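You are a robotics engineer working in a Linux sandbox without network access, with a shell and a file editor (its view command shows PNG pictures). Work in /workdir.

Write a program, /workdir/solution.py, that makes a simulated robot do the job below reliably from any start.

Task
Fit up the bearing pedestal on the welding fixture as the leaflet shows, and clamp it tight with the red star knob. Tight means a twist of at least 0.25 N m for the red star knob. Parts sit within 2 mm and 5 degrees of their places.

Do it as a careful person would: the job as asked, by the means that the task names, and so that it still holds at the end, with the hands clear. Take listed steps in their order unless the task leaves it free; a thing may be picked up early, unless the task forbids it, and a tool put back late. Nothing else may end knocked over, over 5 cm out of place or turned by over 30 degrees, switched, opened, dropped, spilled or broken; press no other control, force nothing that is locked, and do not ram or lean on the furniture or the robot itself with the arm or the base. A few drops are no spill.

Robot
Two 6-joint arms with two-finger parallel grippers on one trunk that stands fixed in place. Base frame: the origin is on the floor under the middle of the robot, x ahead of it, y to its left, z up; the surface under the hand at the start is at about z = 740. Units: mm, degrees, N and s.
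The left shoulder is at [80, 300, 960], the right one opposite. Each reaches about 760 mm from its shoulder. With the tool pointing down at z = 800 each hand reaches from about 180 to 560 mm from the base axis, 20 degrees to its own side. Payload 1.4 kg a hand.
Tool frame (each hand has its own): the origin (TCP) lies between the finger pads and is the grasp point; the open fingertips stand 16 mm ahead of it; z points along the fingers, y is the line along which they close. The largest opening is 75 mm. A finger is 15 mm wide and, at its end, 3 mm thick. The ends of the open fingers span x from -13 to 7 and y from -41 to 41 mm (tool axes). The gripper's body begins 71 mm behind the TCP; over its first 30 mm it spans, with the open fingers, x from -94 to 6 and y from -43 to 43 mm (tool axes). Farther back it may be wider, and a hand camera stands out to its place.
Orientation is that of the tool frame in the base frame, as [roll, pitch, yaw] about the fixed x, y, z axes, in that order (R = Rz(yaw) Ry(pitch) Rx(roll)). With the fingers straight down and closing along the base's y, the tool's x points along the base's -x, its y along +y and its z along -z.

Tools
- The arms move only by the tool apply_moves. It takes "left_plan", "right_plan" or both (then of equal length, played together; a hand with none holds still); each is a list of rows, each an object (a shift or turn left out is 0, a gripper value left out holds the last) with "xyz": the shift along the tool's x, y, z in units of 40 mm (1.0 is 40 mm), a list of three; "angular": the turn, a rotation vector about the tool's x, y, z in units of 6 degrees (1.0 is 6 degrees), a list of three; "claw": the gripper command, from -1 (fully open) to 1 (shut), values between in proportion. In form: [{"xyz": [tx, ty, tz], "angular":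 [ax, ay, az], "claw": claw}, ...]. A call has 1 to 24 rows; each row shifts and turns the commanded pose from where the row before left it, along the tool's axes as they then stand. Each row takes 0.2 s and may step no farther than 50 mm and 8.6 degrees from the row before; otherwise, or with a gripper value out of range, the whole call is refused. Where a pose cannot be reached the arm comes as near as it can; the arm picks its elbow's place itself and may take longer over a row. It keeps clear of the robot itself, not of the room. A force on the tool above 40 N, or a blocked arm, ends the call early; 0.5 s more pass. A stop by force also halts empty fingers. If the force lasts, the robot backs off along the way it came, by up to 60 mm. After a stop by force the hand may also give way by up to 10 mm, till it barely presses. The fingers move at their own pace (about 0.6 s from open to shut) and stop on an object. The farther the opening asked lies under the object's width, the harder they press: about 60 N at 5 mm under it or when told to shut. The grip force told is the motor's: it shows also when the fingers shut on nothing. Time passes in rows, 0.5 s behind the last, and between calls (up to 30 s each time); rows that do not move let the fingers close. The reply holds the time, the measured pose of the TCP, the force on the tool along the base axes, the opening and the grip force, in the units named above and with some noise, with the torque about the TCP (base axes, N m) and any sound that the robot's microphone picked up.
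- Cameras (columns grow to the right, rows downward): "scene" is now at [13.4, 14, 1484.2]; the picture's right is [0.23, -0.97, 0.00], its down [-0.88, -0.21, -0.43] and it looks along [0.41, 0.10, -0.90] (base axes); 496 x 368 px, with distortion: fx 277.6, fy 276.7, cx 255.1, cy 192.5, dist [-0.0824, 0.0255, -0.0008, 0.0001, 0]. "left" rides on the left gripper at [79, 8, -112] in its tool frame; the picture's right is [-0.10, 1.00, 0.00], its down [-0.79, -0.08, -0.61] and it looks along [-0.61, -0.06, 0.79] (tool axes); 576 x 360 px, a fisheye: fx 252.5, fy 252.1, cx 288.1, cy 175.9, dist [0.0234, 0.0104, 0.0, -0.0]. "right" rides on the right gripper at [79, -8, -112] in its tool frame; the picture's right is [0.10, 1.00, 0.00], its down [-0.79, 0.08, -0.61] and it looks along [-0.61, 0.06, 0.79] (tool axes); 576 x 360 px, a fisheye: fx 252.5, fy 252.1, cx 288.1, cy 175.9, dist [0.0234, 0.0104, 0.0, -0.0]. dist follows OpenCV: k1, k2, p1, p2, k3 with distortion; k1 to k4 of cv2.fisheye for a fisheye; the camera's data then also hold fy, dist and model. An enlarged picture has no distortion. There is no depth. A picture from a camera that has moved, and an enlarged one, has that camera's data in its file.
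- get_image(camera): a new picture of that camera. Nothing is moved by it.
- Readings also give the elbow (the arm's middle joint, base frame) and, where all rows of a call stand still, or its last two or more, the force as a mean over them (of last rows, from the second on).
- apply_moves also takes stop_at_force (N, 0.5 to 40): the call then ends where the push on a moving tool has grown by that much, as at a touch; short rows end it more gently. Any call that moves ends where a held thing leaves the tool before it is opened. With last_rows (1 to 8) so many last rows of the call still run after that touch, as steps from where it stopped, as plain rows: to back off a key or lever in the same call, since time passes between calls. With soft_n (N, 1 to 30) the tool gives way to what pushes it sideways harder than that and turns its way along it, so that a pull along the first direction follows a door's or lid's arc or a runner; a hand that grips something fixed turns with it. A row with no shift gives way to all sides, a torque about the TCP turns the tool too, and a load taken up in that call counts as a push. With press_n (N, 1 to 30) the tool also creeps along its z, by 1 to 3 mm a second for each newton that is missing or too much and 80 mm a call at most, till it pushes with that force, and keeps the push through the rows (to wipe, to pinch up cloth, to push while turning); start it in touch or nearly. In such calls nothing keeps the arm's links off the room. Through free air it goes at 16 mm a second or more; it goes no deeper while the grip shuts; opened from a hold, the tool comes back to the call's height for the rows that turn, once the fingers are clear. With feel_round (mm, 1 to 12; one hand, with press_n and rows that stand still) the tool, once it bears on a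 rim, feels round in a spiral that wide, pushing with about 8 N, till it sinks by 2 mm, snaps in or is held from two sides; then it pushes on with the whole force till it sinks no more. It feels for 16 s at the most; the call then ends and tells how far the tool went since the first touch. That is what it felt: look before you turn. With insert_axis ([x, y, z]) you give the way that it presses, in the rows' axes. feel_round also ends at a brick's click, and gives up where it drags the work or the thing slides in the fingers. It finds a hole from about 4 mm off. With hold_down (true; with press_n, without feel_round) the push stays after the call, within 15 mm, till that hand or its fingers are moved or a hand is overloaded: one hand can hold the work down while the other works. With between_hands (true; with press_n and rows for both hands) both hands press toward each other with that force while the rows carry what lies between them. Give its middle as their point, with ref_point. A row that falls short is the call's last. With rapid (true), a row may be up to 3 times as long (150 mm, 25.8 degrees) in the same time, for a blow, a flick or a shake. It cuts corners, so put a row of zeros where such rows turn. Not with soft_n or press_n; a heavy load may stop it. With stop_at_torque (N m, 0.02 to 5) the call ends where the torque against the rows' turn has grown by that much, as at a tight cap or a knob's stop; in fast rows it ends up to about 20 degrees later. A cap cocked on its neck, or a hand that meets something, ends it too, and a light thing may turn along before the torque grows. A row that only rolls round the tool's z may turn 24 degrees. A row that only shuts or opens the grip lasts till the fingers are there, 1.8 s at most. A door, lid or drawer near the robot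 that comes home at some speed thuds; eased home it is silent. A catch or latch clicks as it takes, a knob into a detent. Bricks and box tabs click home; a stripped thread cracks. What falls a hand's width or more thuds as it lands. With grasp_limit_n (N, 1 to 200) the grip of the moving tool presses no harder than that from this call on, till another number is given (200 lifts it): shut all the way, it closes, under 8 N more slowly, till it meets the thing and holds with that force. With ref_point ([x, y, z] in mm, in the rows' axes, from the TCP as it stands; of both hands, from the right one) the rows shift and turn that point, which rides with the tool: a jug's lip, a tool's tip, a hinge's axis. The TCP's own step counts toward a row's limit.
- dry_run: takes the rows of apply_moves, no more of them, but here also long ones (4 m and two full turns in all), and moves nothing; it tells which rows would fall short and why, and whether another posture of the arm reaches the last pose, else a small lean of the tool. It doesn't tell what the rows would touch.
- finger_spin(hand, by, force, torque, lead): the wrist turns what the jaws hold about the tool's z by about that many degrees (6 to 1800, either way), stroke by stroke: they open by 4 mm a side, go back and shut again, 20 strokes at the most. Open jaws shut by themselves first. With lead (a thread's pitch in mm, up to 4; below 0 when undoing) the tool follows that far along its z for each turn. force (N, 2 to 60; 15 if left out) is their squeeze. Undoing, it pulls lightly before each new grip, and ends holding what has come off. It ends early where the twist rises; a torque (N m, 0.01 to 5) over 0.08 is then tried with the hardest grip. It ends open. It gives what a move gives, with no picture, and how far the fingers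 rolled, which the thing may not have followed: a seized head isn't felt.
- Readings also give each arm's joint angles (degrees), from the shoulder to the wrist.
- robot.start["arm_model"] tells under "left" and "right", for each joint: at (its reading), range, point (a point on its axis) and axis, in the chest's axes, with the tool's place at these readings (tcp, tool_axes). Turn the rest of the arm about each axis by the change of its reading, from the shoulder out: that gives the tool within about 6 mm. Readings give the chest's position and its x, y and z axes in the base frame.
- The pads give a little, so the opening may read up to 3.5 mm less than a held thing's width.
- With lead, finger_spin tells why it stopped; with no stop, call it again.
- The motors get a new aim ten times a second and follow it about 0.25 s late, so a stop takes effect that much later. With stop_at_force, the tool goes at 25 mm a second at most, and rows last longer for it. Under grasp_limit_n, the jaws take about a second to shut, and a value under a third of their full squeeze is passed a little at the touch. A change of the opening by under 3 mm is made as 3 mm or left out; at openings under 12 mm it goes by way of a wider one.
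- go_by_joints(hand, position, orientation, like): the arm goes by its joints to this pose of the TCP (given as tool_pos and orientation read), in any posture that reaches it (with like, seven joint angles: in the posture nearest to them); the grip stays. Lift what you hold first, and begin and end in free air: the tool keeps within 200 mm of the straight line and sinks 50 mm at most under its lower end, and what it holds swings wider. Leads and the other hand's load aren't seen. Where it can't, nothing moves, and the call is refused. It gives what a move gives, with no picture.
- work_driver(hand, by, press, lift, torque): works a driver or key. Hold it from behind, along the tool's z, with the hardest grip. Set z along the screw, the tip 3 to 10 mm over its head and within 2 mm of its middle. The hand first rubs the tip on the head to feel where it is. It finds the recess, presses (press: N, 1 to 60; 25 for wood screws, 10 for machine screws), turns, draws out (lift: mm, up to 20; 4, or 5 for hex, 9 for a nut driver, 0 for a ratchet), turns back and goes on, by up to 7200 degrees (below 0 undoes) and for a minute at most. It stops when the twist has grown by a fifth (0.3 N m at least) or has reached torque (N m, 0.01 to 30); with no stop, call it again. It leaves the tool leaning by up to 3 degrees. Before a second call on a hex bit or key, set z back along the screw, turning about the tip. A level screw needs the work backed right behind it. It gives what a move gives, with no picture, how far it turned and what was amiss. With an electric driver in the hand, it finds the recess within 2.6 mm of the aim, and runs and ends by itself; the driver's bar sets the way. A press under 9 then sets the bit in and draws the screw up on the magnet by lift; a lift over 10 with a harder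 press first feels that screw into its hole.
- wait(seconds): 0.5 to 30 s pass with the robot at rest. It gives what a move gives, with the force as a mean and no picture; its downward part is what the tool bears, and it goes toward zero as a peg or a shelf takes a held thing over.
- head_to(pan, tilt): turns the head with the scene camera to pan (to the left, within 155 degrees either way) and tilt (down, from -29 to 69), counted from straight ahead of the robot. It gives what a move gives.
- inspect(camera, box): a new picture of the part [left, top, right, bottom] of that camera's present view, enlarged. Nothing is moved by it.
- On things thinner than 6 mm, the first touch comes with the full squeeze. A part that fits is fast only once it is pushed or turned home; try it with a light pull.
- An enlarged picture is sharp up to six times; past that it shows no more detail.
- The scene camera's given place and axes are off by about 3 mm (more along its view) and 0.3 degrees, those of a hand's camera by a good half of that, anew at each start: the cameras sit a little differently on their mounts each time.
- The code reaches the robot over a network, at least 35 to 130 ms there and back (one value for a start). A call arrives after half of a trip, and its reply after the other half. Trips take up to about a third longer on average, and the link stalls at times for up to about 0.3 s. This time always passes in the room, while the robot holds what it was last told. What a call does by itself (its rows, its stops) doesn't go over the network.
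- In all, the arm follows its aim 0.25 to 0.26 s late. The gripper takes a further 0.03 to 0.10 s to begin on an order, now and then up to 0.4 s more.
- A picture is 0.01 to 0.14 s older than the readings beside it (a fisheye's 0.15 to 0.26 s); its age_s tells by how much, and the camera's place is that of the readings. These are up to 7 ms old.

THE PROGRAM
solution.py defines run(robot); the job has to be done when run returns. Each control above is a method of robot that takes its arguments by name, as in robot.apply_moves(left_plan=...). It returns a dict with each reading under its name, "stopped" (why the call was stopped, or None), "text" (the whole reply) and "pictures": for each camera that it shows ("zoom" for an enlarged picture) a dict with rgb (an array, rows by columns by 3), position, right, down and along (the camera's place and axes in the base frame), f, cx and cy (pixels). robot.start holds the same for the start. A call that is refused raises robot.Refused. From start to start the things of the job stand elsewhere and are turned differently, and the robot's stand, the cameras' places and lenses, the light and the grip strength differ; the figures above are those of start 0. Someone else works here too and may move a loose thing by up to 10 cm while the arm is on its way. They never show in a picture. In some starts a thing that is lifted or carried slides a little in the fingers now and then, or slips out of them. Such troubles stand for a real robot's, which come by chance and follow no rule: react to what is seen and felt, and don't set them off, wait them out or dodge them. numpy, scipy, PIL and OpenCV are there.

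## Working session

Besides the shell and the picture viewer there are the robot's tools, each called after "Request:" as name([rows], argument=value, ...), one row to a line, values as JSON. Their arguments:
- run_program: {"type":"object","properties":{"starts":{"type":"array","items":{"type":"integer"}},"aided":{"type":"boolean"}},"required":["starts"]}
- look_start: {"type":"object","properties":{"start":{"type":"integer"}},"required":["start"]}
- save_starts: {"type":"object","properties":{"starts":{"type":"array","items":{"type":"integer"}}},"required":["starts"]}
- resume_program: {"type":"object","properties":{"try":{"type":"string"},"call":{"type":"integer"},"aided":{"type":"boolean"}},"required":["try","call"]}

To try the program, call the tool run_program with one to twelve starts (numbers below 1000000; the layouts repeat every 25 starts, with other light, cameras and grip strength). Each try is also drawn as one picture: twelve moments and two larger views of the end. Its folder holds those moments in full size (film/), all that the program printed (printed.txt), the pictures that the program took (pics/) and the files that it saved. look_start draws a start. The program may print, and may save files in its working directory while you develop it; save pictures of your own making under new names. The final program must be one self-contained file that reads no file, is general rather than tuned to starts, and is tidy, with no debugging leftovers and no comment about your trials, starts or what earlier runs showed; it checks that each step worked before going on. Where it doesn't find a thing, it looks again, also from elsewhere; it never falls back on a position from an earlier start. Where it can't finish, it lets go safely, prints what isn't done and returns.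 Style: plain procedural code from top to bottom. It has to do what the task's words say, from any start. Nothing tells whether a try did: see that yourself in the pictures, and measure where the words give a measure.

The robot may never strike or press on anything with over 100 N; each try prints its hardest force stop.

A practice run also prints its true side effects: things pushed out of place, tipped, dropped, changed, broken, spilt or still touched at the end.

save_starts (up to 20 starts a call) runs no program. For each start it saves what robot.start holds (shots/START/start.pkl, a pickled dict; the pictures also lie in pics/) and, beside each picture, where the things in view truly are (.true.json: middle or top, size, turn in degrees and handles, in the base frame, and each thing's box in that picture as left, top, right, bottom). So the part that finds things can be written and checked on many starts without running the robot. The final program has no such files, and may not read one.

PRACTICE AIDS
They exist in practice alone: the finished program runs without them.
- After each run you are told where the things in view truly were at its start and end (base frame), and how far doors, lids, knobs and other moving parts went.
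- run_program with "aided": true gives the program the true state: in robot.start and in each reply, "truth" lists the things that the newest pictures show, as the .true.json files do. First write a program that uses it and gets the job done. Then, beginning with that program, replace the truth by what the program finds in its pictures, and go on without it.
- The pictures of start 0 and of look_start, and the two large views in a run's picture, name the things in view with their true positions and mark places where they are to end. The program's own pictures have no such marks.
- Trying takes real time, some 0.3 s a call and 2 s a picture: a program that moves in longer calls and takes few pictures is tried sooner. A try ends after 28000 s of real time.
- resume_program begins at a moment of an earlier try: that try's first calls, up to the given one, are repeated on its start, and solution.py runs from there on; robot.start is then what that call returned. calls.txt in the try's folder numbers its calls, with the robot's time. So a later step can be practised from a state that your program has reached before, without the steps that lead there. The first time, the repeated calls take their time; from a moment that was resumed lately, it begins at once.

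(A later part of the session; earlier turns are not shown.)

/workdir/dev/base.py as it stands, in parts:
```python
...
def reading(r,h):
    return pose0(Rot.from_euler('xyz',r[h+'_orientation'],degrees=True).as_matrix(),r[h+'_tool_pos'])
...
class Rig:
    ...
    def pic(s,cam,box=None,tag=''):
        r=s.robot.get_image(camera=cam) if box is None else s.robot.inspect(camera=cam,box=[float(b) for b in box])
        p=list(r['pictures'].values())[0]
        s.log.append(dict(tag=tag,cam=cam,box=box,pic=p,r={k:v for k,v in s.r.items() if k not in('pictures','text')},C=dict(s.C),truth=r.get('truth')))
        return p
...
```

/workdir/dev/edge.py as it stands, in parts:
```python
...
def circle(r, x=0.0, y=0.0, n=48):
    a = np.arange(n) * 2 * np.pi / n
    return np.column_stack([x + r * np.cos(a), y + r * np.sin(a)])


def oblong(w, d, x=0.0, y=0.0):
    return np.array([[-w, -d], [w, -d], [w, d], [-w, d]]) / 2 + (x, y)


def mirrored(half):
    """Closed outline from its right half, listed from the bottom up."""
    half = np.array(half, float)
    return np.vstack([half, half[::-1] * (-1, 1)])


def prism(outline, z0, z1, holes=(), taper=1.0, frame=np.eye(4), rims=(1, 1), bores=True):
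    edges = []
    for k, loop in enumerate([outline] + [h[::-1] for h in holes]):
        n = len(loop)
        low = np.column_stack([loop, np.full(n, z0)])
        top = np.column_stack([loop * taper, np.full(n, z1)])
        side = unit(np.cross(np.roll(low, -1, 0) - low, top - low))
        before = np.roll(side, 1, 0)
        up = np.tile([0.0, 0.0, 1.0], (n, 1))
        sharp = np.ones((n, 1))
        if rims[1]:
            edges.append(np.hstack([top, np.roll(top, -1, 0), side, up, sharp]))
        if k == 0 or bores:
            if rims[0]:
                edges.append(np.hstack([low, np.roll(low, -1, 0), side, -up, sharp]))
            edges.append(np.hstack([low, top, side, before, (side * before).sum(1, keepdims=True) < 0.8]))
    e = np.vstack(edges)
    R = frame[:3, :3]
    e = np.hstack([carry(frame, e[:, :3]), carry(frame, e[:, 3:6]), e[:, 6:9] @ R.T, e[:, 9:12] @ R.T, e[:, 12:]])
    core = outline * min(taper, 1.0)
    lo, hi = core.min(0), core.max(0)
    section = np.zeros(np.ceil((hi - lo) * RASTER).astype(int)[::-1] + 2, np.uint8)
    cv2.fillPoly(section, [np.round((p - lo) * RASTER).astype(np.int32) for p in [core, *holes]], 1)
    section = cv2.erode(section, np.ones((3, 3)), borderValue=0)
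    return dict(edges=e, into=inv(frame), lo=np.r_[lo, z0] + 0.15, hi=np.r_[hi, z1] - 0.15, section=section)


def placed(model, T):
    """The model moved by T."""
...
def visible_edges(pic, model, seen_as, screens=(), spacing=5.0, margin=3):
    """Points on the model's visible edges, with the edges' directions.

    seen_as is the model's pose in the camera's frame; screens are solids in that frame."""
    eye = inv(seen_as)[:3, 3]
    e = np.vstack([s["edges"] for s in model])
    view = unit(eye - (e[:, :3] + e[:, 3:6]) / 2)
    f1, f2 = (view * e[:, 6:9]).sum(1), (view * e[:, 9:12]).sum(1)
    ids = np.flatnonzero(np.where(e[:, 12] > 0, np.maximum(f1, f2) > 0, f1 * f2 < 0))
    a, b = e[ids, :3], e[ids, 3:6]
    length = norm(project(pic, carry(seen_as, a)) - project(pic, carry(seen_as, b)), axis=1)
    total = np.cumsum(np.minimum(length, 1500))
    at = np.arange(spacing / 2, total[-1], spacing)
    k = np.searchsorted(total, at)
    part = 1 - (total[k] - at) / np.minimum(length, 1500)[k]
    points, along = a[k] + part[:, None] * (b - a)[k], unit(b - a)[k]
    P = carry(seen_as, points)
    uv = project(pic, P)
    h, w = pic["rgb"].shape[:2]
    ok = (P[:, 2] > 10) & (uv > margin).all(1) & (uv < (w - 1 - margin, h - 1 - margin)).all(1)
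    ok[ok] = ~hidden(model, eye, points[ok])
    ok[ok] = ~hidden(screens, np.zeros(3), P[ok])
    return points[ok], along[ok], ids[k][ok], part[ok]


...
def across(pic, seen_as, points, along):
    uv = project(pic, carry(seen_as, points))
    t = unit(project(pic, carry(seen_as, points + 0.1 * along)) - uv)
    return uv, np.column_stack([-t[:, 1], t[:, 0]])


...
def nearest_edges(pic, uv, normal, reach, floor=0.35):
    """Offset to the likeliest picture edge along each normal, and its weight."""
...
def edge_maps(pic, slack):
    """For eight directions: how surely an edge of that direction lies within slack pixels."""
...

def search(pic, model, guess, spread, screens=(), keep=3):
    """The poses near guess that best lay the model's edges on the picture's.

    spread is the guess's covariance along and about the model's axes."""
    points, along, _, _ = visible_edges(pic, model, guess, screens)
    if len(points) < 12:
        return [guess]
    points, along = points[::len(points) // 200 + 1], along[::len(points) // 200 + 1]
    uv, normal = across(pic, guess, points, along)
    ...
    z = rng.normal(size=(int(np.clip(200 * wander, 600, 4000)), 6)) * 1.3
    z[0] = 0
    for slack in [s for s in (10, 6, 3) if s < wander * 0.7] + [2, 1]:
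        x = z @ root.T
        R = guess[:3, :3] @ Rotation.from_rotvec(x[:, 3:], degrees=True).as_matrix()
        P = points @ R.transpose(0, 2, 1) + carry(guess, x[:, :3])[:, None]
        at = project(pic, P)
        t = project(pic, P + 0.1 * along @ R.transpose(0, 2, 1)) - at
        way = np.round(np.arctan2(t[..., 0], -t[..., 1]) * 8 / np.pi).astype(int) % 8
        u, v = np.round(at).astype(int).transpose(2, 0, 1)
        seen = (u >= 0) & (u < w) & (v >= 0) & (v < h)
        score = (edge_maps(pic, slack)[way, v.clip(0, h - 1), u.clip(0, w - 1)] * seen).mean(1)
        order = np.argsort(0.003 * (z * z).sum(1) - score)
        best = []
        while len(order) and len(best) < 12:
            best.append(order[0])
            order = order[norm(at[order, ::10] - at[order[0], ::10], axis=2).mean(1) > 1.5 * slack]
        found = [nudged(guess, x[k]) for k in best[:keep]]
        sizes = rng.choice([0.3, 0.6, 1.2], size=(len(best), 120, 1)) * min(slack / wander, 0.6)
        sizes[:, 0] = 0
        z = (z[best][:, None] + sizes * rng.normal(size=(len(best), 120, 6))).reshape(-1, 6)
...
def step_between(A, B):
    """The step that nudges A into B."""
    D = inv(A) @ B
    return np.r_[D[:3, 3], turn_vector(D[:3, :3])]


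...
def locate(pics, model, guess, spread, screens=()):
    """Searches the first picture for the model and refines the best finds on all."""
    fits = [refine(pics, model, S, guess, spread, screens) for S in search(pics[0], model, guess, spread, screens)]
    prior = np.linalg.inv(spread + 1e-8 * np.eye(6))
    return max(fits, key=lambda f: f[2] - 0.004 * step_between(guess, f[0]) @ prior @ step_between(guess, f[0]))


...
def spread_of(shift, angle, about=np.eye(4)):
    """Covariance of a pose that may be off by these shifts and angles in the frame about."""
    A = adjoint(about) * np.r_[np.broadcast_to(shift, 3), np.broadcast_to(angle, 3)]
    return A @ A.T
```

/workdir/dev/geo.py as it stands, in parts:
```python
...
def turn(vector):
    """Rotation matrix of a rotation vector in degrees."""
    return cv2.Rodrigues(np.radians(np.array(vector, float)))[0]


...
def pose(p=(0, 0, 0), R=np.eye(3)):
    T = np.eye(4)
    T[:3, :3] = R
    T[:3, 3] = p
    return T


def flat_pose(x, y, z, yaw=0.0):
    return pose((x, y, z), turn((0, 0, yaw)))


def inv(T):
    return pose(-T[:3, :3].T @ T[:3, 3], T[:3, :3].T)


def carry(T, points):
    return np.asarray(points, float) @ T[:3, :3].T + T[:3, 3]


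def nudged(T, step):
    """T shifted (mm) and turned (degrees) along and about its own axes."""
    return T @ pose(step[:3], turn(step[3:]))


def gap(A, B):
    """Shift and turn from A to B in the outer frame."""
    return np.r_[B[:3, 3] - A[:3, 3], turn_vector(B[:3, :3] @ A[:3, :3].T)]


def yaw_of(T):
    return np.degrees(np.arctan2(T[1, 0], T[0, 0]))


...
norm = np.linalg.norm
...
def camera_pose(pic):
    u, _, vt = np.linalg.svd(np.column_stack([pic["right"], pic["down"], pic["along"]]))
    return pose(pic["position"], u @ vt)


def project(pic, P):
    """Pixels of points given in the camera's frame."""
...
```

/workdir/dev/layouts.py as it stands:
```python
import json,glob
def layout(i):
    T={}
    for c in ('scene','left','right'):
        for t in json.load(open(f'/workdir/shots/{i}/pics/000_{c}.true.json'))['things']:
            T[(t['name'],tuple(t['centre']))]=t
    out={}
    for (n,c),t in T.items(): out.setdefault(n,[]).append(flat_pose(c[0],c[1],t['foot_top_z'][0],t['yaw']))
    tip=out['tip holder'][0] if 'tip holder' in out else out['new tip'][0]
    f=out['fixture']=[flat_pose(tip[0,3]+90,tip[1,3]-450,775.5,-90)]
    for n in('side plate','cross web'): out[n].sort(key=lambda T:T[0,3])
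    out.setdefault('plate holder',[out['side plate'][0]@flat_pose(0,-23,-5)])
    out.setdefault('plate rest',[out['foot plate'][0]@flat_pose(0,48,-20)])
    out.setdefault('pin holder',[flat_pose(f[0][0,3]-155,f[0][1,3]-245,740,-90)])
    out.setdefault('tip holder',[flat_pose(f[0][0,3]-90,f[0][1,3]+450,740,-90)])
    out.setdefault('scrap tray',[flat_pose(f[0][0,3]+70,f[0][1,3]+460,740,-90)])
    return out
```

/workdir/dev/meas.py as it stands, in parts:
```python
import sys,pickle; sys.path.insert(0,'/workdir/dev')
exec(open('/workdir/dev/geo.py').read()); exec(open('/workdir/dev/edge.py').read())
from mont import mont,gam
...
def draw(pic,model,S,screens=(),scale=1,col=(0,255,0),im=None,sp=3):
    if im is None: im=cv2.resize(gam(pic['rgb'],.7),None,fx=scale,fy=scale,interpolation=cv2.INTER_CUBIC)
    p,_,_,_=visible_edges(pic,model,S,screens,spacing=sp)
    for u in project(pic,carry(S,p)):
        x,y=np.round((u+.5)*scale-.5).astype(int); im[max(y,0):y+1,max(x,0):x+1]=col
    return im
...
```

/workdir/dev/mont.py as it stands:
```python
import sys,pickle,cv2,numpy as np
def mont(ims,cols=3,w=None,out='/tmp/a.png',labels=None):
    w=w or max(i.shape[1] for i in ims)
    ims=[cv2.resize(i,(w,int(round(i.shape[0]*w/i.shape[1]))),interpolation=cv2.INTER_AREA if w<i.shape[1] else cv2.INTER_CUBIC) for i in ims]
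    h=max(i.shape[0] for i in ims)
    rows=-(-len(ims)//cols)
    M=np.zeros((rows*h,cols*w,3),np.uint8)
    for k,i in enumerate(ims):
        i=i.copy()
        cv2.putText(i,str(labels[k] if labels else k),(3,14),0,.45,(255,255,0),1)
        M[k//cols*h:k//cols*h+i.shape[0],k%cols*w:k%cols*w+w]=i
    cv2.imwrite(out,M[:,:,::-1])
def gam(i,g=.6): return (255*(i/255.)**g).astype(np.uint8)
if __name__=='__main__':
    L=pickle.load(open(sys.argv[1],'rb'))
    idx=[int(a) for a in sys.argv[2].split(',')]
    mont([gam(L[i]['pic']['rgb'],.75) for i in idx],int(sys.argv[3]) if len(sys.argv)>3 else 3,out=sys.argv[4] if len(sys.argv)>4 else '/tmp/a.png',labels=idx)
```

View /tmp/a.png

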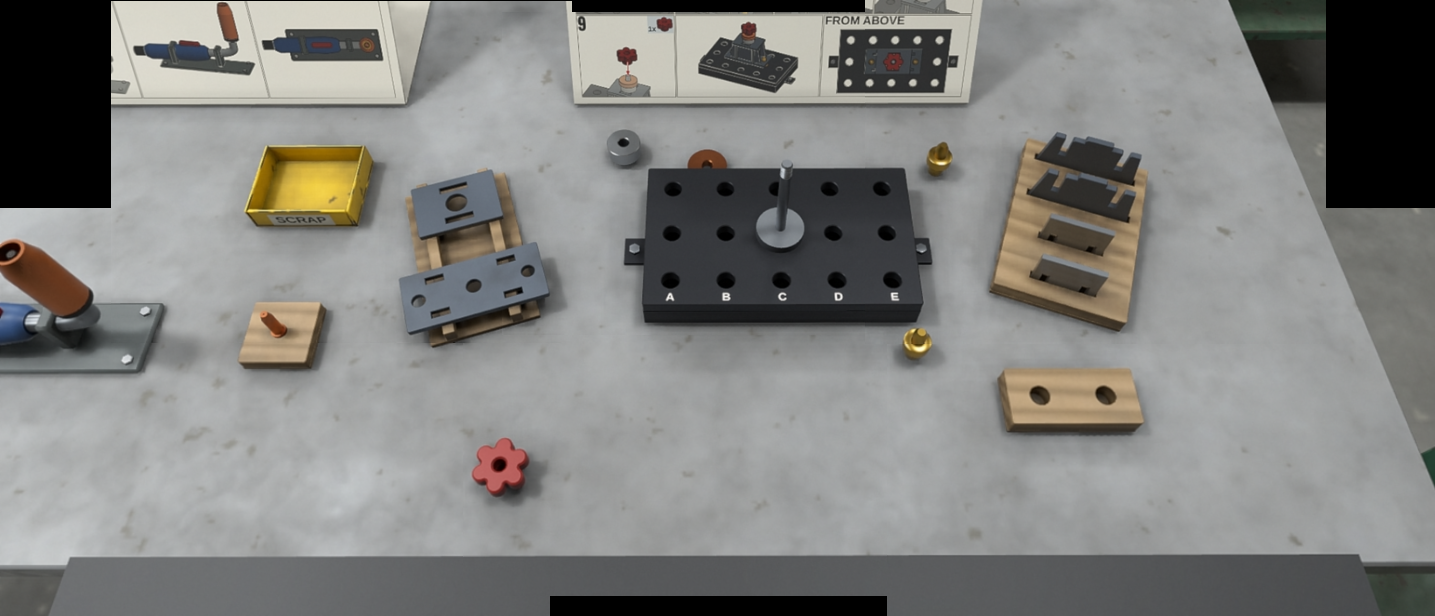

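```bash
cd /workdir; export OMP_NUM_THREADS=1; python3 - <<'E'
exec(open('/workdir/dev/meas.py').read()); exec(open('/workdir/dev/layouts.py').read())
L=pickle.load(open(f'runs/010_start29/log.pkl','rb')); lay=layout(4)
p=dict(L[1]['pic'],f=900.,fy=900.,cx=717.83,cy=235.46);C=camera_pose(p)
def bp(u,v,z):
    d=C[:3,:3]@[(u-p['cx'])/900,(v-p['cy'])/900,1]; return C[:3,3]+d*(z-C[2,3])/d[2]
F=lay['fixture'][0]
for n,u,v,z in [('fixc',781,229,785.5),('leaf L',575,103,740),('leaf R',968,103,740),('leaf2 R',405,103,740),('lug',625,240,746),('lug',643,262,746),('lugR',931,262,746),('ph',1040,395,762),('ph',1106,395,762),('ph r',1116,395,762),('edge',1300,565,740),('edgeR',1290,150,740),('gunplate',163,305,744),('gunplate',143,370,744)]:
    print(n,bp(u,v,z),carry(inv(F),bp(u,v,z)))
R=lay['plate rest'][0]
for n,u,v,z in [('base',433,343,748),('base',540,314,748),('base',506,171,748),('bar',443,329,760),('bar',455,326,760),('bar',513,310,760),('bar',524,308,760)]: print(n,carry(inv(R),bp(u,v,z)))
p=L[0]['pic']
E
python3 dev/mont.py runs/007_start3/log.pkl 0,1,2,3,4,5 3 /tmp/a.png
```

```text
fixc [470.29 -58.71 785.5 ] [-1.29  0.29 10.  ]
leaf L [660.82 154.78 740.  ] [-214.78  190.82  -35.5 ]
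leaf R [ 660.77 -271.2   740.  ] [211.2  190.77 -35.5 ]
leaf2 R [660.84 339.04 740.  ] [-399.04  190.84  -35.5 ]
lug [482.66  90.35 746.  ] [-150.35   12.66  -29.5 ]
lug [457.87  71.74 746.  ] [-131.74  -12.13  -29.5 ]
lugR [ 457.84 -204.44  746.  ] [144.44 -12.16 -29.5 ]
ph [ 316.06 -277.23  762.  ] [ 217.23 -153.94  -13.5 ]
ph [ 316.06 -334.03  762.  ] [ 274.03 -153.94  -13.5 ]
ph r [ 316.06 -342.63  762.  ] [ 282.63 -153.94  -13.5 ]
edge [ 180.31 -466.56  740.  ] [ 406.56 -289.69  -35.5 ]
edgeR [ 596.92 -598.73  740.  ] [538.73 126.92 -35.5 ]
gunplate [412.6  518.31 744.  ] [-578.31  -57.4   -31.5 ]
gunplate [347.14 514.87 744.  ] [-574.87 -122.86  -31.5 ]
base [-52.1  -82.16   8.  ]
base [ 46.3  -83.25   8.  ]
base [47.49 87.7   8.  ]
bar [-39.25 -77.72  20.  ]
bar [-28.5  -78.07  20.  ]
bar [ 24.39 -78.26  20.  ]
bar [ 34.33 -79.34  20.  ]Traceback (most recent call last):
  File "/workdir/dev/mont.py", line 17, in <module>
    mont([gam(L[i]['pic']['rgb'],.75) for i in idx],int(sys.argv[3]) if len(sys.argv)>3 else 3,out=sys.argv[4] if len(sys.argv)>4 else '/tmp/a.png',labels=idx)
              ~~~~^^^^^^^
TypeError: tuple indices must be integers or slices, not str
```

```bash
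cd /workdir; export OMP_NUM_THREADS=1; cat > dev/models.py <<'E'
# ---------------------------------------------------------------- the things
# Each has its origin in the middle of its underside, x along its length and z up.
# The fixture's origin lies in its top face, with y pointing away from the robot.

TABLE = 740.0
STUD_TOP = 106.8
UPRIGHT = pose(R=turn((90, 0, 0)))


def star(lobe_at, lobe, core, n=120):
    a = np.arange(n) * 2 * np.pi / n
    b = (a + np.pi / 6) % (np.pi / 3) - np.pi / 6
    chord = lobe**2 - (lobe_at * np.sin(b)) ** 2
    r = np.maximum(np.where(chord > 0, lobe_at * np.cos(b) + np.sqrt(np.abs(chord)), 0), core)
    return np.column_stack([r * np.cos(a), r * np.sin(a)])


GRID = [circle(8.3, x, y) for x in (-100, -50, 0, 50, 100) for y in (-50, 0, 50) if x or y]
FIXTURE = [prism(oblong(250, 149.6), -32, 0, GRID, bores=False, rims=(0, 1)),
           prism(circle(22.1), 0, 10), prism(circle(4.85, n=36), 10, STUD_TOP, rims=(0, 1))]
PIN = [prism(circle(7.8), 0, 16.6, rims=(1, 0)), prism(circle(12), 16.6, 26.3),
       prism(circle(6), 26.3, 39, rims=(1, 0)), prism(circle(6), 39, 44, taper=0.58, rims=(0, 1))]
FOOT = [prism(oblong(128, 58), 0, 6, [circle(7.2), circle(6.5, 50), circle(6.5, -50)]
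              + [oblong(17.2, 7.2, x, y) for x in (-33, 33) for y in (-18, 18)])]
SIDE_PLATE = [prism(mirrored([(25, 5.5), (25, 0), (41, 0), (41, 5.5), (48, 5.5), (40, 53.5), (30.55, 53.5),
                              (30.55, 29.3), (23.45, 29.3), (23.45, 53.5), (13, 53.5), (13, 59)]),
                    -3, 3, frame=UPRIGHT)]
WEB = [prism(mirrored([(14.5, 0), (14.5, 24.7), (21.5, 24.7), (21.5, 0), (29, 0), (29, 48)]), -3, 3, frame=UPRIGHT)]
TOP = [prism(oblong(80, 58), 0, 6, [circle(10.3), oblong(27.1, 7, 0, 18), oblong(27.1, 7, 0, -18)])]
BOSS = [prism(circle(10), 0, 5.3, rims=(1, 0)), prism(circle(17), 5.3, 21, [circle(5.6)], bores=False)]
PAD = [prism(circle(20), 0, 10, [circle(6.0)], bores=False)]
KNOB = [prism(circle(11.1), 0, 13.3, rims=(1, 0)), prism(star(16.1, 7.1, 16.3), 13.3, 25.5, [circle(5.4)], bores=False)]
RACK = [prism(oblong(120, 180), 0, 18.8, [oblong(98.8, 7.5, 0, 23), oblong(98.8, 7.5, 0, 69),
                                          oblong(61, 7.5, 0, -23), oblong(61, 7.5, 0, -69)], bores=False, rims=(0, 1))]
REST = [prism(oblong(100, 170), 0, 8, rims=(0, 1))] + [prism(oblong(10, 158, x), 8, 20, rims=(0, 1)) for x in (-31, 31)]
PIN_HOLDER = [prism(oblong(110, 50), 0, 22, [circle(8.7, -28.5), circle(8.7, 28.5)], bores=False)]
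TIP_HOLDER = [prism(oblong(60, 60), 0, 15), prism(circle(5.5), 15, 49, taper=0.7)]
TRAY = [prism(oblong(100, 80), 0, 28)]

# What stands fixed on the bench with the fixture: its lugs, the welding gun and the leaning leaflets.
FITTINGS = ([prism(oblong(296, 26), -35, -22), prism(oblong(330, 80, -735, -90), -35, 120)]
            + [prism(oblong(1040, 300, -305, 338 + 12 * k), -35, 28 * k - 7) for k in range(10)])

# Colours as log red/green, log green/blue and log brightness against the table, with their spread.
BLACK = (-0.02, -0.07, -0.95), (0.10, 0.10, 0.30)
STEEL = (-0.06, -0.09, -0.45), (0.05, 0.06, 0.40)
GREY = (-0.02, -0.04, -0.80), (0.06, 0.07, 0.55)
WOOD = (0.15, 0.22, -0.10), (0.07, 0.09, 0.40)
BRASS = (0.23, 0.85, -0.45), (0.13, 0.35, 1.00)
COPPER = (0.45, 0.38, -0.50), (0.15, 0.17, 0.80)
RED = (0.75, 0.03, -0.70), (0.22, 0.13, 0.60)
YELLOW = (0.17, 1.05, 0.10), (0.12, 0.35, 0.60)

# Name: model, colour, and the turn about z after which it looks the same (0 if it is round).
THINGS = {
    "fixture": (FIXTURE, BLACK, 180), "rack": (RACK, WOOD, 360), "rest": (REST, STEEL, 360),
    "pin holder": (PIN_HOLDER, WOOD, 180), "tip holder": (TIP_HOLDER, WOOD, 90), "tray": (TRAY, YELLOW, 180),
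    "first pin": (PIN, BRASS, 0), "second pin": (PIN, BRASS, 0), "foot plate": (FOOT, STEEL, 180),
    "first side plate": (SIDE_PLATE, STEEL, 180), "second side plate": (SIDE_PLATE, STEEL, 180),
    "first web": (WEB, STEEL, 180), "second web": (WEB, STEEL, 180), "top plate": (TOP, STEEL, 180),
    "boss": (BOSS, GREY, 0), "pad": (PAD, COPPER, 0), "knob": (KNOB, RED, 60),
}
MODEL, COLOUR, PERIOD = ({name: row[k] for name, row in THINGS.items()} for k in range(3))

# Where the plates wait, in their holders' frames.
HOMES = {
    "rack": {"first side plate": pose((0, 69, 5)), "second side plate": pose((0, 23, 5)),
             "first web": pose((0, -23, 5)), "second web": pose((0, -69, 5))},
    "rest": {"foot plate": pose((0, -48, 20)), "top plate": pose((0, 48, 20))},
}

# The leaflet's steps in their order, with each part's seat in the fixture's frame.
SEATS = {
    "first pin": pose((-50, 0, -16.6)), "second pin": pose((50, 0, -16.6)), "foot plate": pose((0, 0, 10)),
    "first side plate": pose((0, 18, 10.5)), "second side plate": pose((0, -18, 10.5)),
    "first web": flat_pose(-27, 0, 16, 90), "second web": flat_pose(27, 0, 16, 90),
    "top plate": pose((0, 0, 64)), "boss": pose((0, 0, 64.7)), "pad": pose((0, 0, 85.7)), "knob": pose((0, 0, 95.7)),
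}
E
cat > dev/find.py <<'E'
# ---------------------------------------------------------------- finding things on the table


def corners_of(solid):
    return solid["edges"][:, :6].reshape(-1, 3)


def stitched(tiles, f=900.0):
    """Enlarged pictures from one place, joined into one."""
    rims = np.array([[(u - t["cx"]) / t["f"], (v - t["cy"]) / t["f"]]
                     for t in tiles for u, v in ((0, 0), t["rgb"].shape[1::-1])]) * f
    low, size = rims.min(0), np.ptp(rims, axis=0).astype(int)
    rgb = np.zeros((size[1], size[0], 3), np.uint8)
    for t in tiles:
        k = f / t["f"]
        shift = np.array([[k, 0, -k * t["cx"] - low[0]], [0, k, -k * t["cy"] - low[1]]])
        cv2.warpAffine(t["rgb"], shift, tuple(size), rgb, cv2.INTER_LINEAR, cv2.BORDER_TRANSPARENT)
    return dict(rgb=rgb, f=f, cx=-low[0], cy=-low[1])


def likeness(pic, colour):
    """How much each pixel looks like that colour, taking the commonest one for the table's grey."""
    if "hues" not in pic:
        logs = np.log(cv2.blur(pic["rgb"], (3, 3)).astype(np.float32) + 4)
        logs -= np.median(logs[pic["rgb"].any(2)], 0)
        pic["hues"] = logs @ np.float32([[1, 0, 0], [-1, 1, 1], [0, -1, 0]])
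    return np.exp(-0.5 * (((pic["hues"] - np.float32(colour[0])) / np.float32(colour[1])) ** 2).sum(2))


def likely_spots(pic, eye, colour, height, size, screens, area, count):
    """Places at that height where a patch of that colour and size stands out, with its strength."""
    like = likeness(pic, colour)
    for solid in screens:
        P = corners_of(solid)
        if P[:, 2].min() > 10:
            cv2.fillConvexPoly(like, cv2.convexHull(np.round(project(pic, P)).astype(np.int32)), 0)
    x, y = np.meshgrid(np.arange(*area[0], 2.0), np.arange(*area[1], 2.0))
    grid = np.dstack([x, y, np.full_like(x, height)])
    like = cv2.remap(like, project(pic, carry(inv(eye), grid)).astype(np.float32), None, cv2.INTER_LINEAR)
    patch = cv2.GaussianBlur(like, (0, 0), size / 8) - 0.7 * cv2.GaussianBlur(like, (0, 0), size / 3)
    peaks = (patch == cv2.dilate(patch, np.ones((9, 9)))) & (patch > 0.03)
    order = np.argsort(-patch[peaks])[:count]
    return grid[peaks][order], patch[peaks][order]


def find_on_table(pic, eye, model, colour, period, attitude, solids, area):
    """The best fit of a model that rests on the table in that attitude: its merit and its pose."""
    corners = carry(attitude, np.vstack([corners_of(s) for s in model]))
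    middle = (corners.min(0) + corners.max(0)) / 2
    size = np.sqrt(np.ptp(corners[:, 0]) * np.ptp(corners[:, 1]))
    screens = placed(solids, inv(eye))
    lying = pose((-middle[0], -middle[1], 0)) @ attitude
    spots, strengths = likely_spots(pic, eye, colour, TABLE + middle[2], size, screens, area, 3 if period else 8)
    spread = spread_of((6, 6, 1), (0.3, 0.3, 9 if period else 0.1), inv(lying))
    best = 0.0, None
    for (x, y, _), strength in zip(spots, strengths):
        for yaw in np.arange(0, max(period, 1), 30):
            seen, _, share = locate([pic], model, inv(eye) @ flat_pose(x, y, TABLE, yaw) @ lying, spread, screens)
            merit = share + 0.5 * min(strength, 0.3)
            if merit > best[0]:
                best = merit, eye @ seen
        if best[0] > 0.95:
            break
    return best
E
cat > /tmp/t.py <<'E'
import time
exec(open('/workdir/dev/meas.py').read()); exec(open('/workdir/dev/layouts.py').read()); exec(open('/workdir/dev/models.py').read()); exec(open('/workdir/dev/find.py').read())
TN={'fixture':'fixture','rack':'plate holder','rest':'plate rest','pin holder':'pin holder','tip holder':'tip holder','tray':'scrap tray','knob':'red star knob','pad':'copper clamp pad','first pin':'locating pin','second pin':'locating pin','boss':'turned boss'}
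for s in map(int,sys.argv[1:]):
    L=pickle.load(open(f'runs/010_start{s}/log.pkl','rb')); lay=layout(s-25)
    p=stitched([l['pic'] for l in L[1:7]]); C=camera_pose(L[0]['pic'])
    solids=[];area=((200,700),(-650,560));out=''
    t0=time.time()
    for n in TN:
        m=MODEL[n]+[q for k,T in HOMES.get(n,{}).items() for q in placed(MODEL[k],T)]
        merit,W=find_on_table(p,C,m,COLOUR[n],PERIOD[n],pose((0,0,35.5 if n=='fixture' else 0)),solids,area)
        if W is None: out+=f'{n}: none; ';continue
        T=min(lay[TN[n]],key=lambda T:norm(gap(T,W)[:3])); g=gap(T,W)[:3]; per=PERIOD[n] or 1e-3
        out+=f"{n} {merit:.2f} {g[0]:.0f},{g[1]:.0f},{(yaw_of(W)-yaw_of(T)+per/2)%per-per/2:.0f}; "
        solids+=placed(m,W)
    print(s,round(time.time()-t0),out)
E
python3 /tmp/t.py 29 31 32 34 & python3 /tmp/t.py 38 42 30 36; wait
```

```text
38 13 fixture 0.53 -54,52,-90; rack 0.68 -49,8,0; rest 0.48 -42,-3,-0; pin holder 1.00 -2,2,0; tip holder 1.10 -6,1,0; tray 0.79 -9,2,2; knob 1.04 -5,3,-1; pad 1.10 -3,1,0; first pin 1.04 -5,4,0; second pin 0.69 41,218,0; boss 0.74 352,14,0; 
42 11 fixture 0.52 -49,57,90; rack 0.72 -46,11,-0; rest 0.55 -28,-11,-1; pin holder 1.04 0,9,-0; tip holder 1.12 2,7,-0; tray 1.04 3,8,-1; knob 0.91 2,8,1; pad 1.15 2,7,-0; first pin 1.07 0,8,0; second pin 0.91 2,7,0; boss 1.03 3,7,-0; 
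30 12 fixture 0.69 1,45,-0; rack 0.53 -49,6,-0; rest 0.47 -33,4,-0; pin holder 0.99 -1,-5,-0; tip holder 1.10 2,-5,-0; tray 0.89 0,-5,-0; knob 0.93 2,-4,-1; pad 1.09 1,-6,-0; first pin 0.99 -0,-5,-0; second pin 0.81 1,-4,-0; boss 1.02 1,-6,-0; 
36 11 fixture 0.55 -49,50,-90; rack 0.72 -45,-9,-0; rest 0.54 54,-27,179; pin holder 1.01 -0,-2,-0; tip holder 1.12 -0,2,-0; tray 0.90 -0,2,0; knob 0.91 0,-1,-0; pad 1.12 -1,1,0; first pin 1.00 2,-1,0; second pin 0.67 25,-326,-0; boss 0.88 329,-9,0; 
29 12 fixture 0.51 -47,-48,-90; rack 0.71 -41,16,-0; rest 0.47 -31,-5,-0; pin holder 1.03 1,0,0; tip holder 1.06 -0,6,0; tray 1.09 2,7,0; knob 0.92 -0,5,-1; pad 0.60 2,3,-0; first pin 1.04 4,1,-0; second pin 0.81 2,1,0; boss 1.00 3,4,-0; 
31 12 fixture 0.53 -42,47,90; rack 0.70 -42,-6,-0; rest 0.39 -31,-390,126; pin holder 0.90 4,-4,-0; tip holder 1.12 9,-1,-0; tray 1.06 10,-1,-0; knob 1.03 7,-2,-2; pad 1.13 5,-3,-0; first pin 1.04 5,-5,0; second pin 0.43 154,172,0; boss 0.49 -107,-294,0; 
32 11 fixture 0.51 -43,50,90; rack 0.73 -35,23,0; rest 0.53 -27,2,-0; pin holder 1.06 6,2,-0; tip holder 1.11 9,-1,-1; tray 0.86 8,-0,-0; knob 0.96 8,1,1; pad 1.10 7,0,0; first pin 0.96 6,1,-0; second pin 1.02 6,3,-0; boss 0.90 6,2,0; 
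34 12 fixture 0.55 -49,43,-90; rack 0.76 -45,-16,-0; rest 0.57 97,-10,179; pin holder 0.94 -0,-9,0; tip holder 1.11 -1,-7,0; tray 0.89 -1,-6,-0; knob 0.92 -0,-7,1; pad 1.15 -0,-8,-0; first pin 1.08 2,-9,-0; second pin 0.85 -1,-7,0; boss 0.59 61,-107,-0; 
```

```bash
cd /workdir; export OMP_NUM_THREADS=1; python3 - <<'E'
s=open('dev/find.py').read()
s=s[:s.index('def likely_spots')]+'''def uncovered(pic, screens):
    """Mask of the pixels that these solids, given in the camera's frame, leave free."""
    free = np.ones(pic["rgb"].shape[:2], np.uint8)
    for P in map(corners_of, screens):
        if P[:, 2].min() > 10:
            cv2.fillConvexPoly(free, cv2.convexHull(np.round(project(pic, P)).astype(np.int32)), 0)
    return free


def find_on_table(pic, eye, model, colour, period, attitude, solids, area):
    """The best fit of a model that rests on the table in that attitude: its merit and its pose."""
    corners = carry(attitude, np.vstack([corners_of(s) for s in model]))
    middle, size = (corners.min(0) + corners.max(0)) / 2, np.ptp(corners[:, :2], axis=0).max()
    lying = pose((-middle[0], -middle[1], 0)) @ attitude
    screens = placed(solids, inv(eye))
    free = uncovered(pic, screens)
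    step, slack = (6.0, 6) if size > 70 else (2.0, 2)
    x, y = np.meshgrid(np.arange(*area[0], step), np.arange(*area[1], step))
    at = project(pic, carry(inv(eye), np.dstack([x, y, np.full_like(x, TABLE + middle[2])]))).astype(np.float32)
    patch = cv2.GaussianBlur(cv2.remap(likeness(pic, colour) * free, at, None, cv2.INTER_LINEAR), (0, 0), size / step / 5)
    likely = patch > max(0.04, 0.25 * patch.max())
    spots, patch = np.column_stack([x[likely], y[likely], np.full(likely.sum(), TABLE)]), patch[likely]
    maps = edge_maps(pic, slack) * free
    districts = np.round(spots[:, 0] / 120) * 100 + np.round(spots[:, 1] / 120)
    guesses = []
    for district in np.unique(districts):
        here = districts == district
        centre = spots[here].mean(0)
        for yaw in np.arange(0, max(period, 1), np.degrees(2.5 * step / size)):
            seen_as = inv(eye) @ flat_pose(*centre, yaw) @ lying
            points, along = (a[::len(a) // 70 + 1] for a in visible_edges(pic, model, seen_as, spacing=size / 25)[:2])
            if len(points) > 12:
                P = carry(seen_as, points) + ((spots[here] - centre) @ eye[:3, :3])[:, None]
                score = edge_score(maps, project(pic, P), across(pic, seen_as, points, along)[1]) + 0.15 * patch[here]
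                guesses.append((score.max(), *spots[here][score.argmax()], yaw, patch[here][score.argmax()]))
    spread = spread_of((step, step, 1), (0.3, 0.3, 4 if period else 0.1), inv(lying))
    best = 0.0, None
    for _, x, y, z, yaw, strength in sorted(guesses, reverse=True)[:5]:
        seen_as, _, share = locate([pic], model, inv(eye) @ flat_pose(x, y, z, yaw) @ lying, spread, screens)
        best = max(best, (share + 0.5 * min(strength, 0.3), eye @ seen_as), key=lambda fit: fit[0])
    return best
'''
open('dev/find.py','w').write(s)
s=open('dev/edge.py').read()
s=s.replace('''def search(pic''','''def edge_score(maps, uv, normal):
    """For each row of pixels, how well edges with these normals lie there."""
    way = np.round(np.arctan2(normal[..., 1], normal[..., 0]) * 8 / np.pi).astype(int) % 8
    u, v = np.round(uv).astype(int).transpose(2, 0, 1)
    _, h, w = maps.shape
    seen = (u >= 0) & (u < w) & (v >= 0) & (v < h)
    return (maps[way, v.clip(0, h - 1), u.clip(0, w - 1)] * seen).mean(1)


def search(pic''')
s=s.replace('''        way = np.round(np.arctan2(t[..., 0], -t[..., 1]) * 8 / np.pi).astype(int) % 8
        u, v = np.round(at).astype(int).transpose(2, 0, 1)
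        seen = (u >= 0) & (u < w) & (v >= 0) & (v < h)
        score = (edge_maps(pic, slack)[way, v.clip(0, h - 1), u.clip(0, w - 1)] * seen).mean(1)
''','''        score = edge_score(edge_maps(pic, slack), at, t[..., ::-1] * (-1, 1))
''').replace('''    h, w = pic["rgb"].shape[:2]
    rng =''','''    rng =''')
open('dev/edge.py','w').write(s)
E
python3 /tmp/t.py 29 31 32 34 & python3 /tmp/t.py 38 42 30 36; wait
```

```text
38 6 fixture 1.11 -3,3,0; rack 1.07 -3,4,0; rest 0.97 -6,1,-0; pin holder 1.01 -2,2,0; tip holder 1.10 -6,2,0; tray 0.83 -9,2,1; knob 1.10 -6,3,1; pad 1.12 -3,1,0; first pin 1.04 -5,4,0; second pin 0.93 -4,3,0; boss 0.83 -3,2,0; 
42 6 fixture 1.12 1,7,-0; rack 1.05 -0,8,-0; rest 1.01 2,7,-0; pin holder 1.03 0,9,-0; tip holder 1.12 2,8,-0; tray 1.02 3,8,-1; knob 0.93 2,8,0; pad 1.15 2,7,-0; first pin 1.11 0,8,0; second pin 0.93 2,7,0; boss 1.07 3,7,-0; 
30 6 fixture 1.11 1,-6,-0; rack 1.09 -1,-6,-0; rest 1.01 2,-5,-0; pin holder 0.99 -1,-5,-0; tip holder 1.11 2,-4,-0; tray 0.90 -0,-5,0; knob 0.96 2,-4,-1; pad 1.03 1,-6,-0; first pin 1.01 -0,-5,-0; second pin 0.83 1,-4,-0; boss 1.02 2,-6,0; 
36 6 fixture 1.13 0,-1,-0; rack 1.11 0,-2,-0; rest 1.00 1,0,-1; pin holder 1.01 -1,-2,0; tip holder 1.10 0,2,-0; tray 0.95 -1,2,1; knob 0.93 0,-1,2; pad 1.12 -1,1,0; first pin 1.02 1,-1,0; second pin 1.00 2,-1,0; boss 0.97 0,-0,0; 
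29 6 fixture 1.06 2,3,0; rack 1.05 2,0,-0; rest 0.96 1,6,0; pin holder 1.04 1,0,0; tip holder 1.06 0,6,-0; tray 1.09 2,7,0; knob 0.91 -1,5,0; pad 1.03 2,3,-0; first pin 1.04 3,1,-0; second pin 0.94 3,1,0; boss 1.00 3,4,-0; 
31 10 fixture 1.10 7,-4,-0; rack 1.06 4,-4,-0; rest 0.97 9,-2,-0; pin holder 0.97 4,-4,-0; tip holder 1.12 9,-1,-0; tray 1.06 10,-1,-0; knob 1.03 7,-1,-1; pad 1.13 5,-3,-0; first pin 1.07 7,-2,0; second pin 1.04 4,-5,0; boss 1.02 7,-2,0; 
32 9 fixture 1.13 7,0,-0; rack 1.10 6,1,0; rest 0.98 8,-1,-0; pin holder 1.06 6,2,-0; tip holder 1.11 9,-0,-0; tray 0.85 8,0,-0; knob 0.96 8,1,1; pad 1.10 7,0,-0; first pin 1.04 6,3,0; second pin 0.98 6,1,-0; boss 0.88 7,1,-0; 
34 6 fixture 1.12 0,-8,-0; rack 1.10 0,-8,-0; rest 0.98 0,-7,-0; pin holder 0.96 -0,-9,0; tip holder 1.11 -1,-6,0; tray 0.90 -1,-6,0; knob 0.93 -0,-7,-1; pad 1.15 -0,-8,-0; first pin 1.08 2,-9,-0; second pin 0.86 -0,-7,0; boss 1.00 -0,-8,-0; 
```

```bash
cd /workdir; export OMP_NUM_THREADS=1; python3 - <<'E'
exec(open('/workdir/dev/meas.py').read())
L=pickle.load(open('runs/006_start0/log.pkl','rb'))
idx=[i for i,l in enumerate(L) if 'finger' in str(l['tag'])]
print([(i,L[i]['cam'],L[i]['box'],L[i]['r'][L[i]['cam']+'_opening']) for i in idx])
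mont([gam(L[i]['pic']['rgb'],.5) for i in idx[:3]+idx[-2:-1]],2,w=800)
E
```

```text
[(61, 'right', [150, 120, 426, 300], 74.9), (62, 'left', [150, 120, 426, 300], 74.9), (63, 'right', [150, 120, 426, 300], 55.9), (64, 'left', [150, 120, 426, 300], 55.9), (65, 'right', [150, 120, 426, 300], 38.0), (66, 'left', [150, 120, 426, 300], 38.0), (67, 'right', [150, 120, 426, 300], 19.0), (68, 'left', [150, 120, 426, 300], 19.0), (69, 'right', [150, 120, 426, 300], 0.0), (70, 'left', [150, 120, 426, 300], 0.0)]
```

View /tmp/a.png

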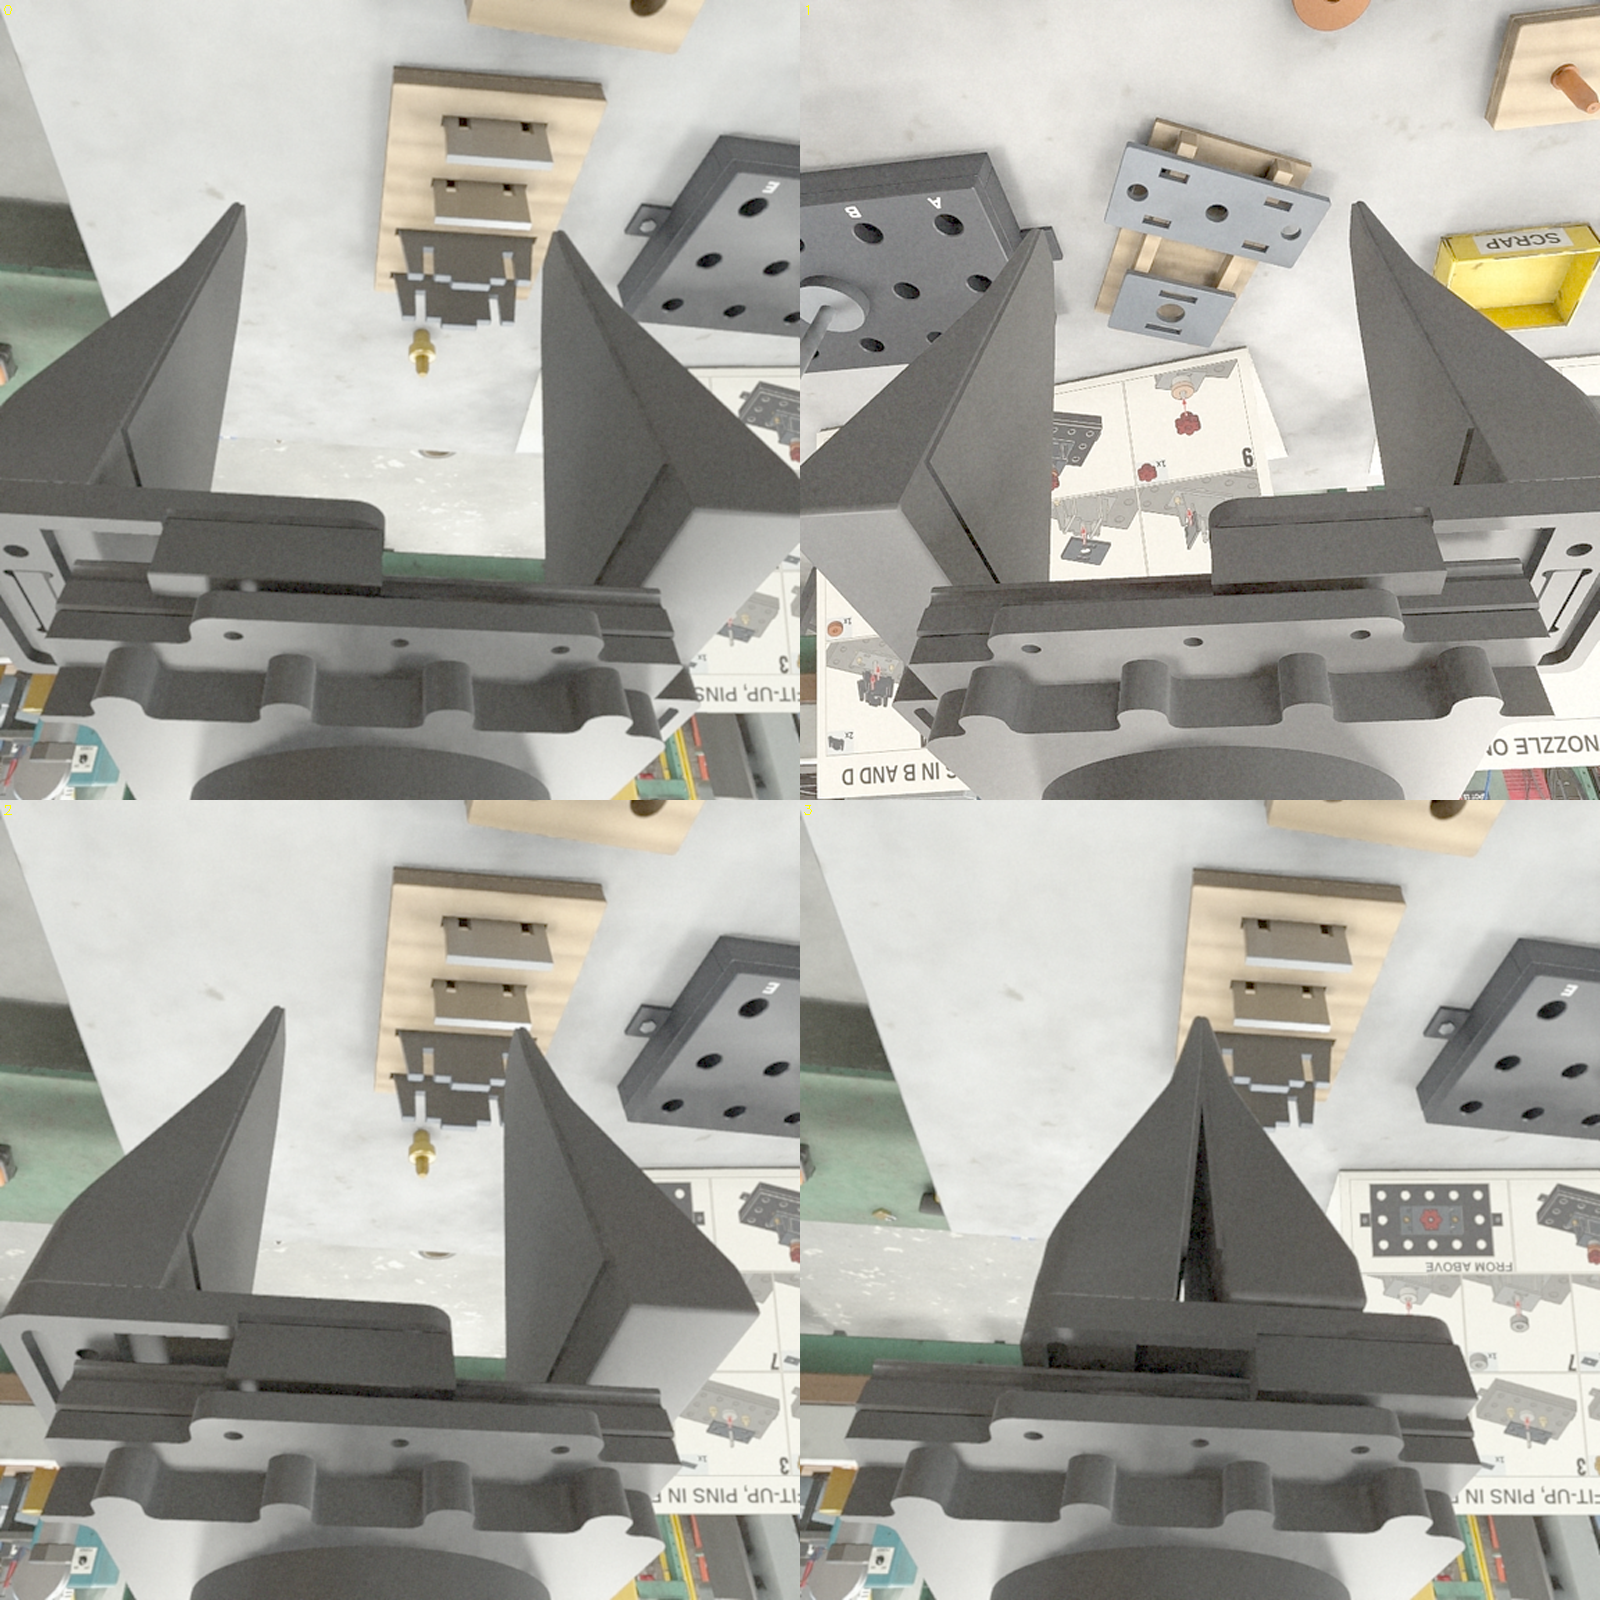

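```bash
cd /workdir; export OMP_NUM_THREADS=1; python3 - <<'E'
s=open('dev/edge.py').read()
s=s.replace('''def prism(outline, z0, z1, holes=(), taper=1.0, frame=np.eye(4), rims=(1, 1), bores=True):
''','''def prism(outline, z0, z1, holes=(), narrowed=None, frame=np.eye(4), rims=(1, 1), bores=True):
    core = outline if narrowed is None else narrowed
''').replace('top = np.column_stack([loop * taper, np.full(n, z1)])','top = np.column_stack([loop if k else core, np.full(n, z1)])').replace('    core = outline * min(taper, 1.0)\n','')
open('dev/edge.py','w').write(s)
s=open('dev/models.py').read()
s=s.replace('taper=0.58','narrowed=circle(3.5)').replace('taper=0.7','narrowed=circle(4)')
open('dev/models.py','w').write(s)
E
cat > /tmp/t.py <<'E'
exec(open('/workdir/dev/meas.py').read())
Z=[16,12,2,-10,-25,-42]
P0=np.array([[-6,5.5,0,2],[-8,5.8,0,2.8],[-12.5,6.3,0,4.4],[-24,7,0,7],[-42,8,.7,13],[-63,9,2,20]],float)
def fingers(P,op):
    out=[]
    for s in(1,-1):
        sec=[np.array([[b,s*(i+op/2)],[f,s*(i+op/2)],[f,s*(o+op/2)],[b,s*(o+op/2)]])[::s] for b,f,i,o in P]
        out+=[prism(sec[k+1],Z[k+1],Z[k],narrowed=sec[k],rims=(0,k==0)) for k in range(len(Z)-1)]
    return out
views=[];S={}
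for st in(0,25,50):
    L=pickle.load(open(f'runs/006_start{st}/log.pkl','rb'))
    for l in L[61:69]:
        h=l['cam'];views.append((st,h,l['pic'],l['r'][h+'_opening']))
        S.setdefault((st,h),[]).append(inv(camera_pose(l['pic']))@reading(l['r'],h))
N={h:nudged(S[0,h][0],np.mean([step_between(S[0,h][0],T) for k in S if k[1]==h for T in S[k]],0)) for h in('left','right')}
for h in N: print(h,inv(N[h]),np.std([step_between(N[h],T) for k in S if k[1]==h for T in S[k]],0))
keys=list(S);X=np.zeros((6,6));P=P0.copy()
for reach in(14,10,7,5,4,3,2,2):
    obs=[]
    for st,h,pic,op in views:
        T=nudged(N[h],X[keys.index((st,h))]);p,a,ids,t=visible_edges(pic,fingers(P,op),T,spacing=3)
        uv,n=across(pic,T,p,a);o,w=nearest_edges(pic,uv,n,reach);k=w>.45
        obs.append((ids[k],t[k],(uv+o[:,None]*n)[k],n[k],w[k]))
    cache={}
    def f(x):
        P=x[:24].reshape(6,4);X=x[24:].reshape(6,6);key=x[:24].tobytes()
        if key not in cache: cache[key]=np.vstack([s['edges'] for s in fingers(P,0)])
        e0=cache[key];half=len(e0)//2
        out=[((P-P0)*[.5,2,2,1]).ravel(),P[:3,2]*30,(X/[1,1,1,.1,.1,.1]).ravel()*2]
        for (st,h,pic,op),(ids,t,m,n,w) in zip(views,obs):
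            Q=e0[ids,:3]+t[:,None]*(e0[ids,3:6]-e0[ids,:3]);Q[:,1]+=np.where(ids<half,1,-1)*op/2
            d=((project(pic,carry(nudged(N[h],X[keys.index((st,h))]),Q))-m)*n).sum(1)
            out.append(w*d/np.sqrt(1+(d/(reach/4))**2)**.9)
        return np.concatenate(out)
    r=least_squares(f,np.r_[P.ravel(),X.ravel()],max_nfev=10);P=r.x[:24].reshape(6,4);X=r.x[24:].reshape(6,6)
print(P,keys,X,np.median(np.abs(r.fun)),sep='\n')
mont([draw(pic,fingers(P,op),nudged(N[h],X[keys.index((st,h))]),scale=2)[200:850,:] for st,h,pic,op in (views[0],views[13])],1)
E
python3 /tmp/t.py
```

```text
left [[  -0.1    -0.79   -0.61   78.54]
 [   1.     -0.08   -0.06    7.74]
 [   0.     -0.61    0.79 -112.89]
 [   0.      0.      0.      1.  ]] [0.15 0.09 0.11 0.04 0.04 0.05]
right [[   0.1    -0.79   -0.61   78.88]
 [   1.      0.08    0.06   -7.75]
 [   0.     -0.61    0.79 -111.44]
 [   0.      0.      0.      1.  ]] [0.14 0.15 0.17 0.04 0.04 0.04]
[[ -4.16   6.14   0.07   2.72]
 [ -7.72   6.46   0.02   3.34]
 [-16.55   6.67   0.02   5.03]
 [-27.8    6.4    0.8    7.16]
 [-40.86   6.79   1.63  12.87]
 [-56.1    6.9    2.61  19.97]]
[(0, 'right'), (0, 'left'), (25, 'right'), (25, 'left'), (50, 'right'), (50, 'left')]
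[[-2.1  -0.32  0.84  0.02 -0.01  0.02]
 [-1.91 -0.98 -0.28  0.06 -0.01  0.08]
 [-2.62 -0.88  3.14  0.04  0.    0.04]
 [ 0.62  0.29 -2.89 -0.11  0.02  0.04]
 [ 2.49 -0.19 -1.5   0.07  0.01  0.05]
 [ 1.43  1.65 -3.94 -0.02  0.01 -0.02]]
0.11116006537935477
```

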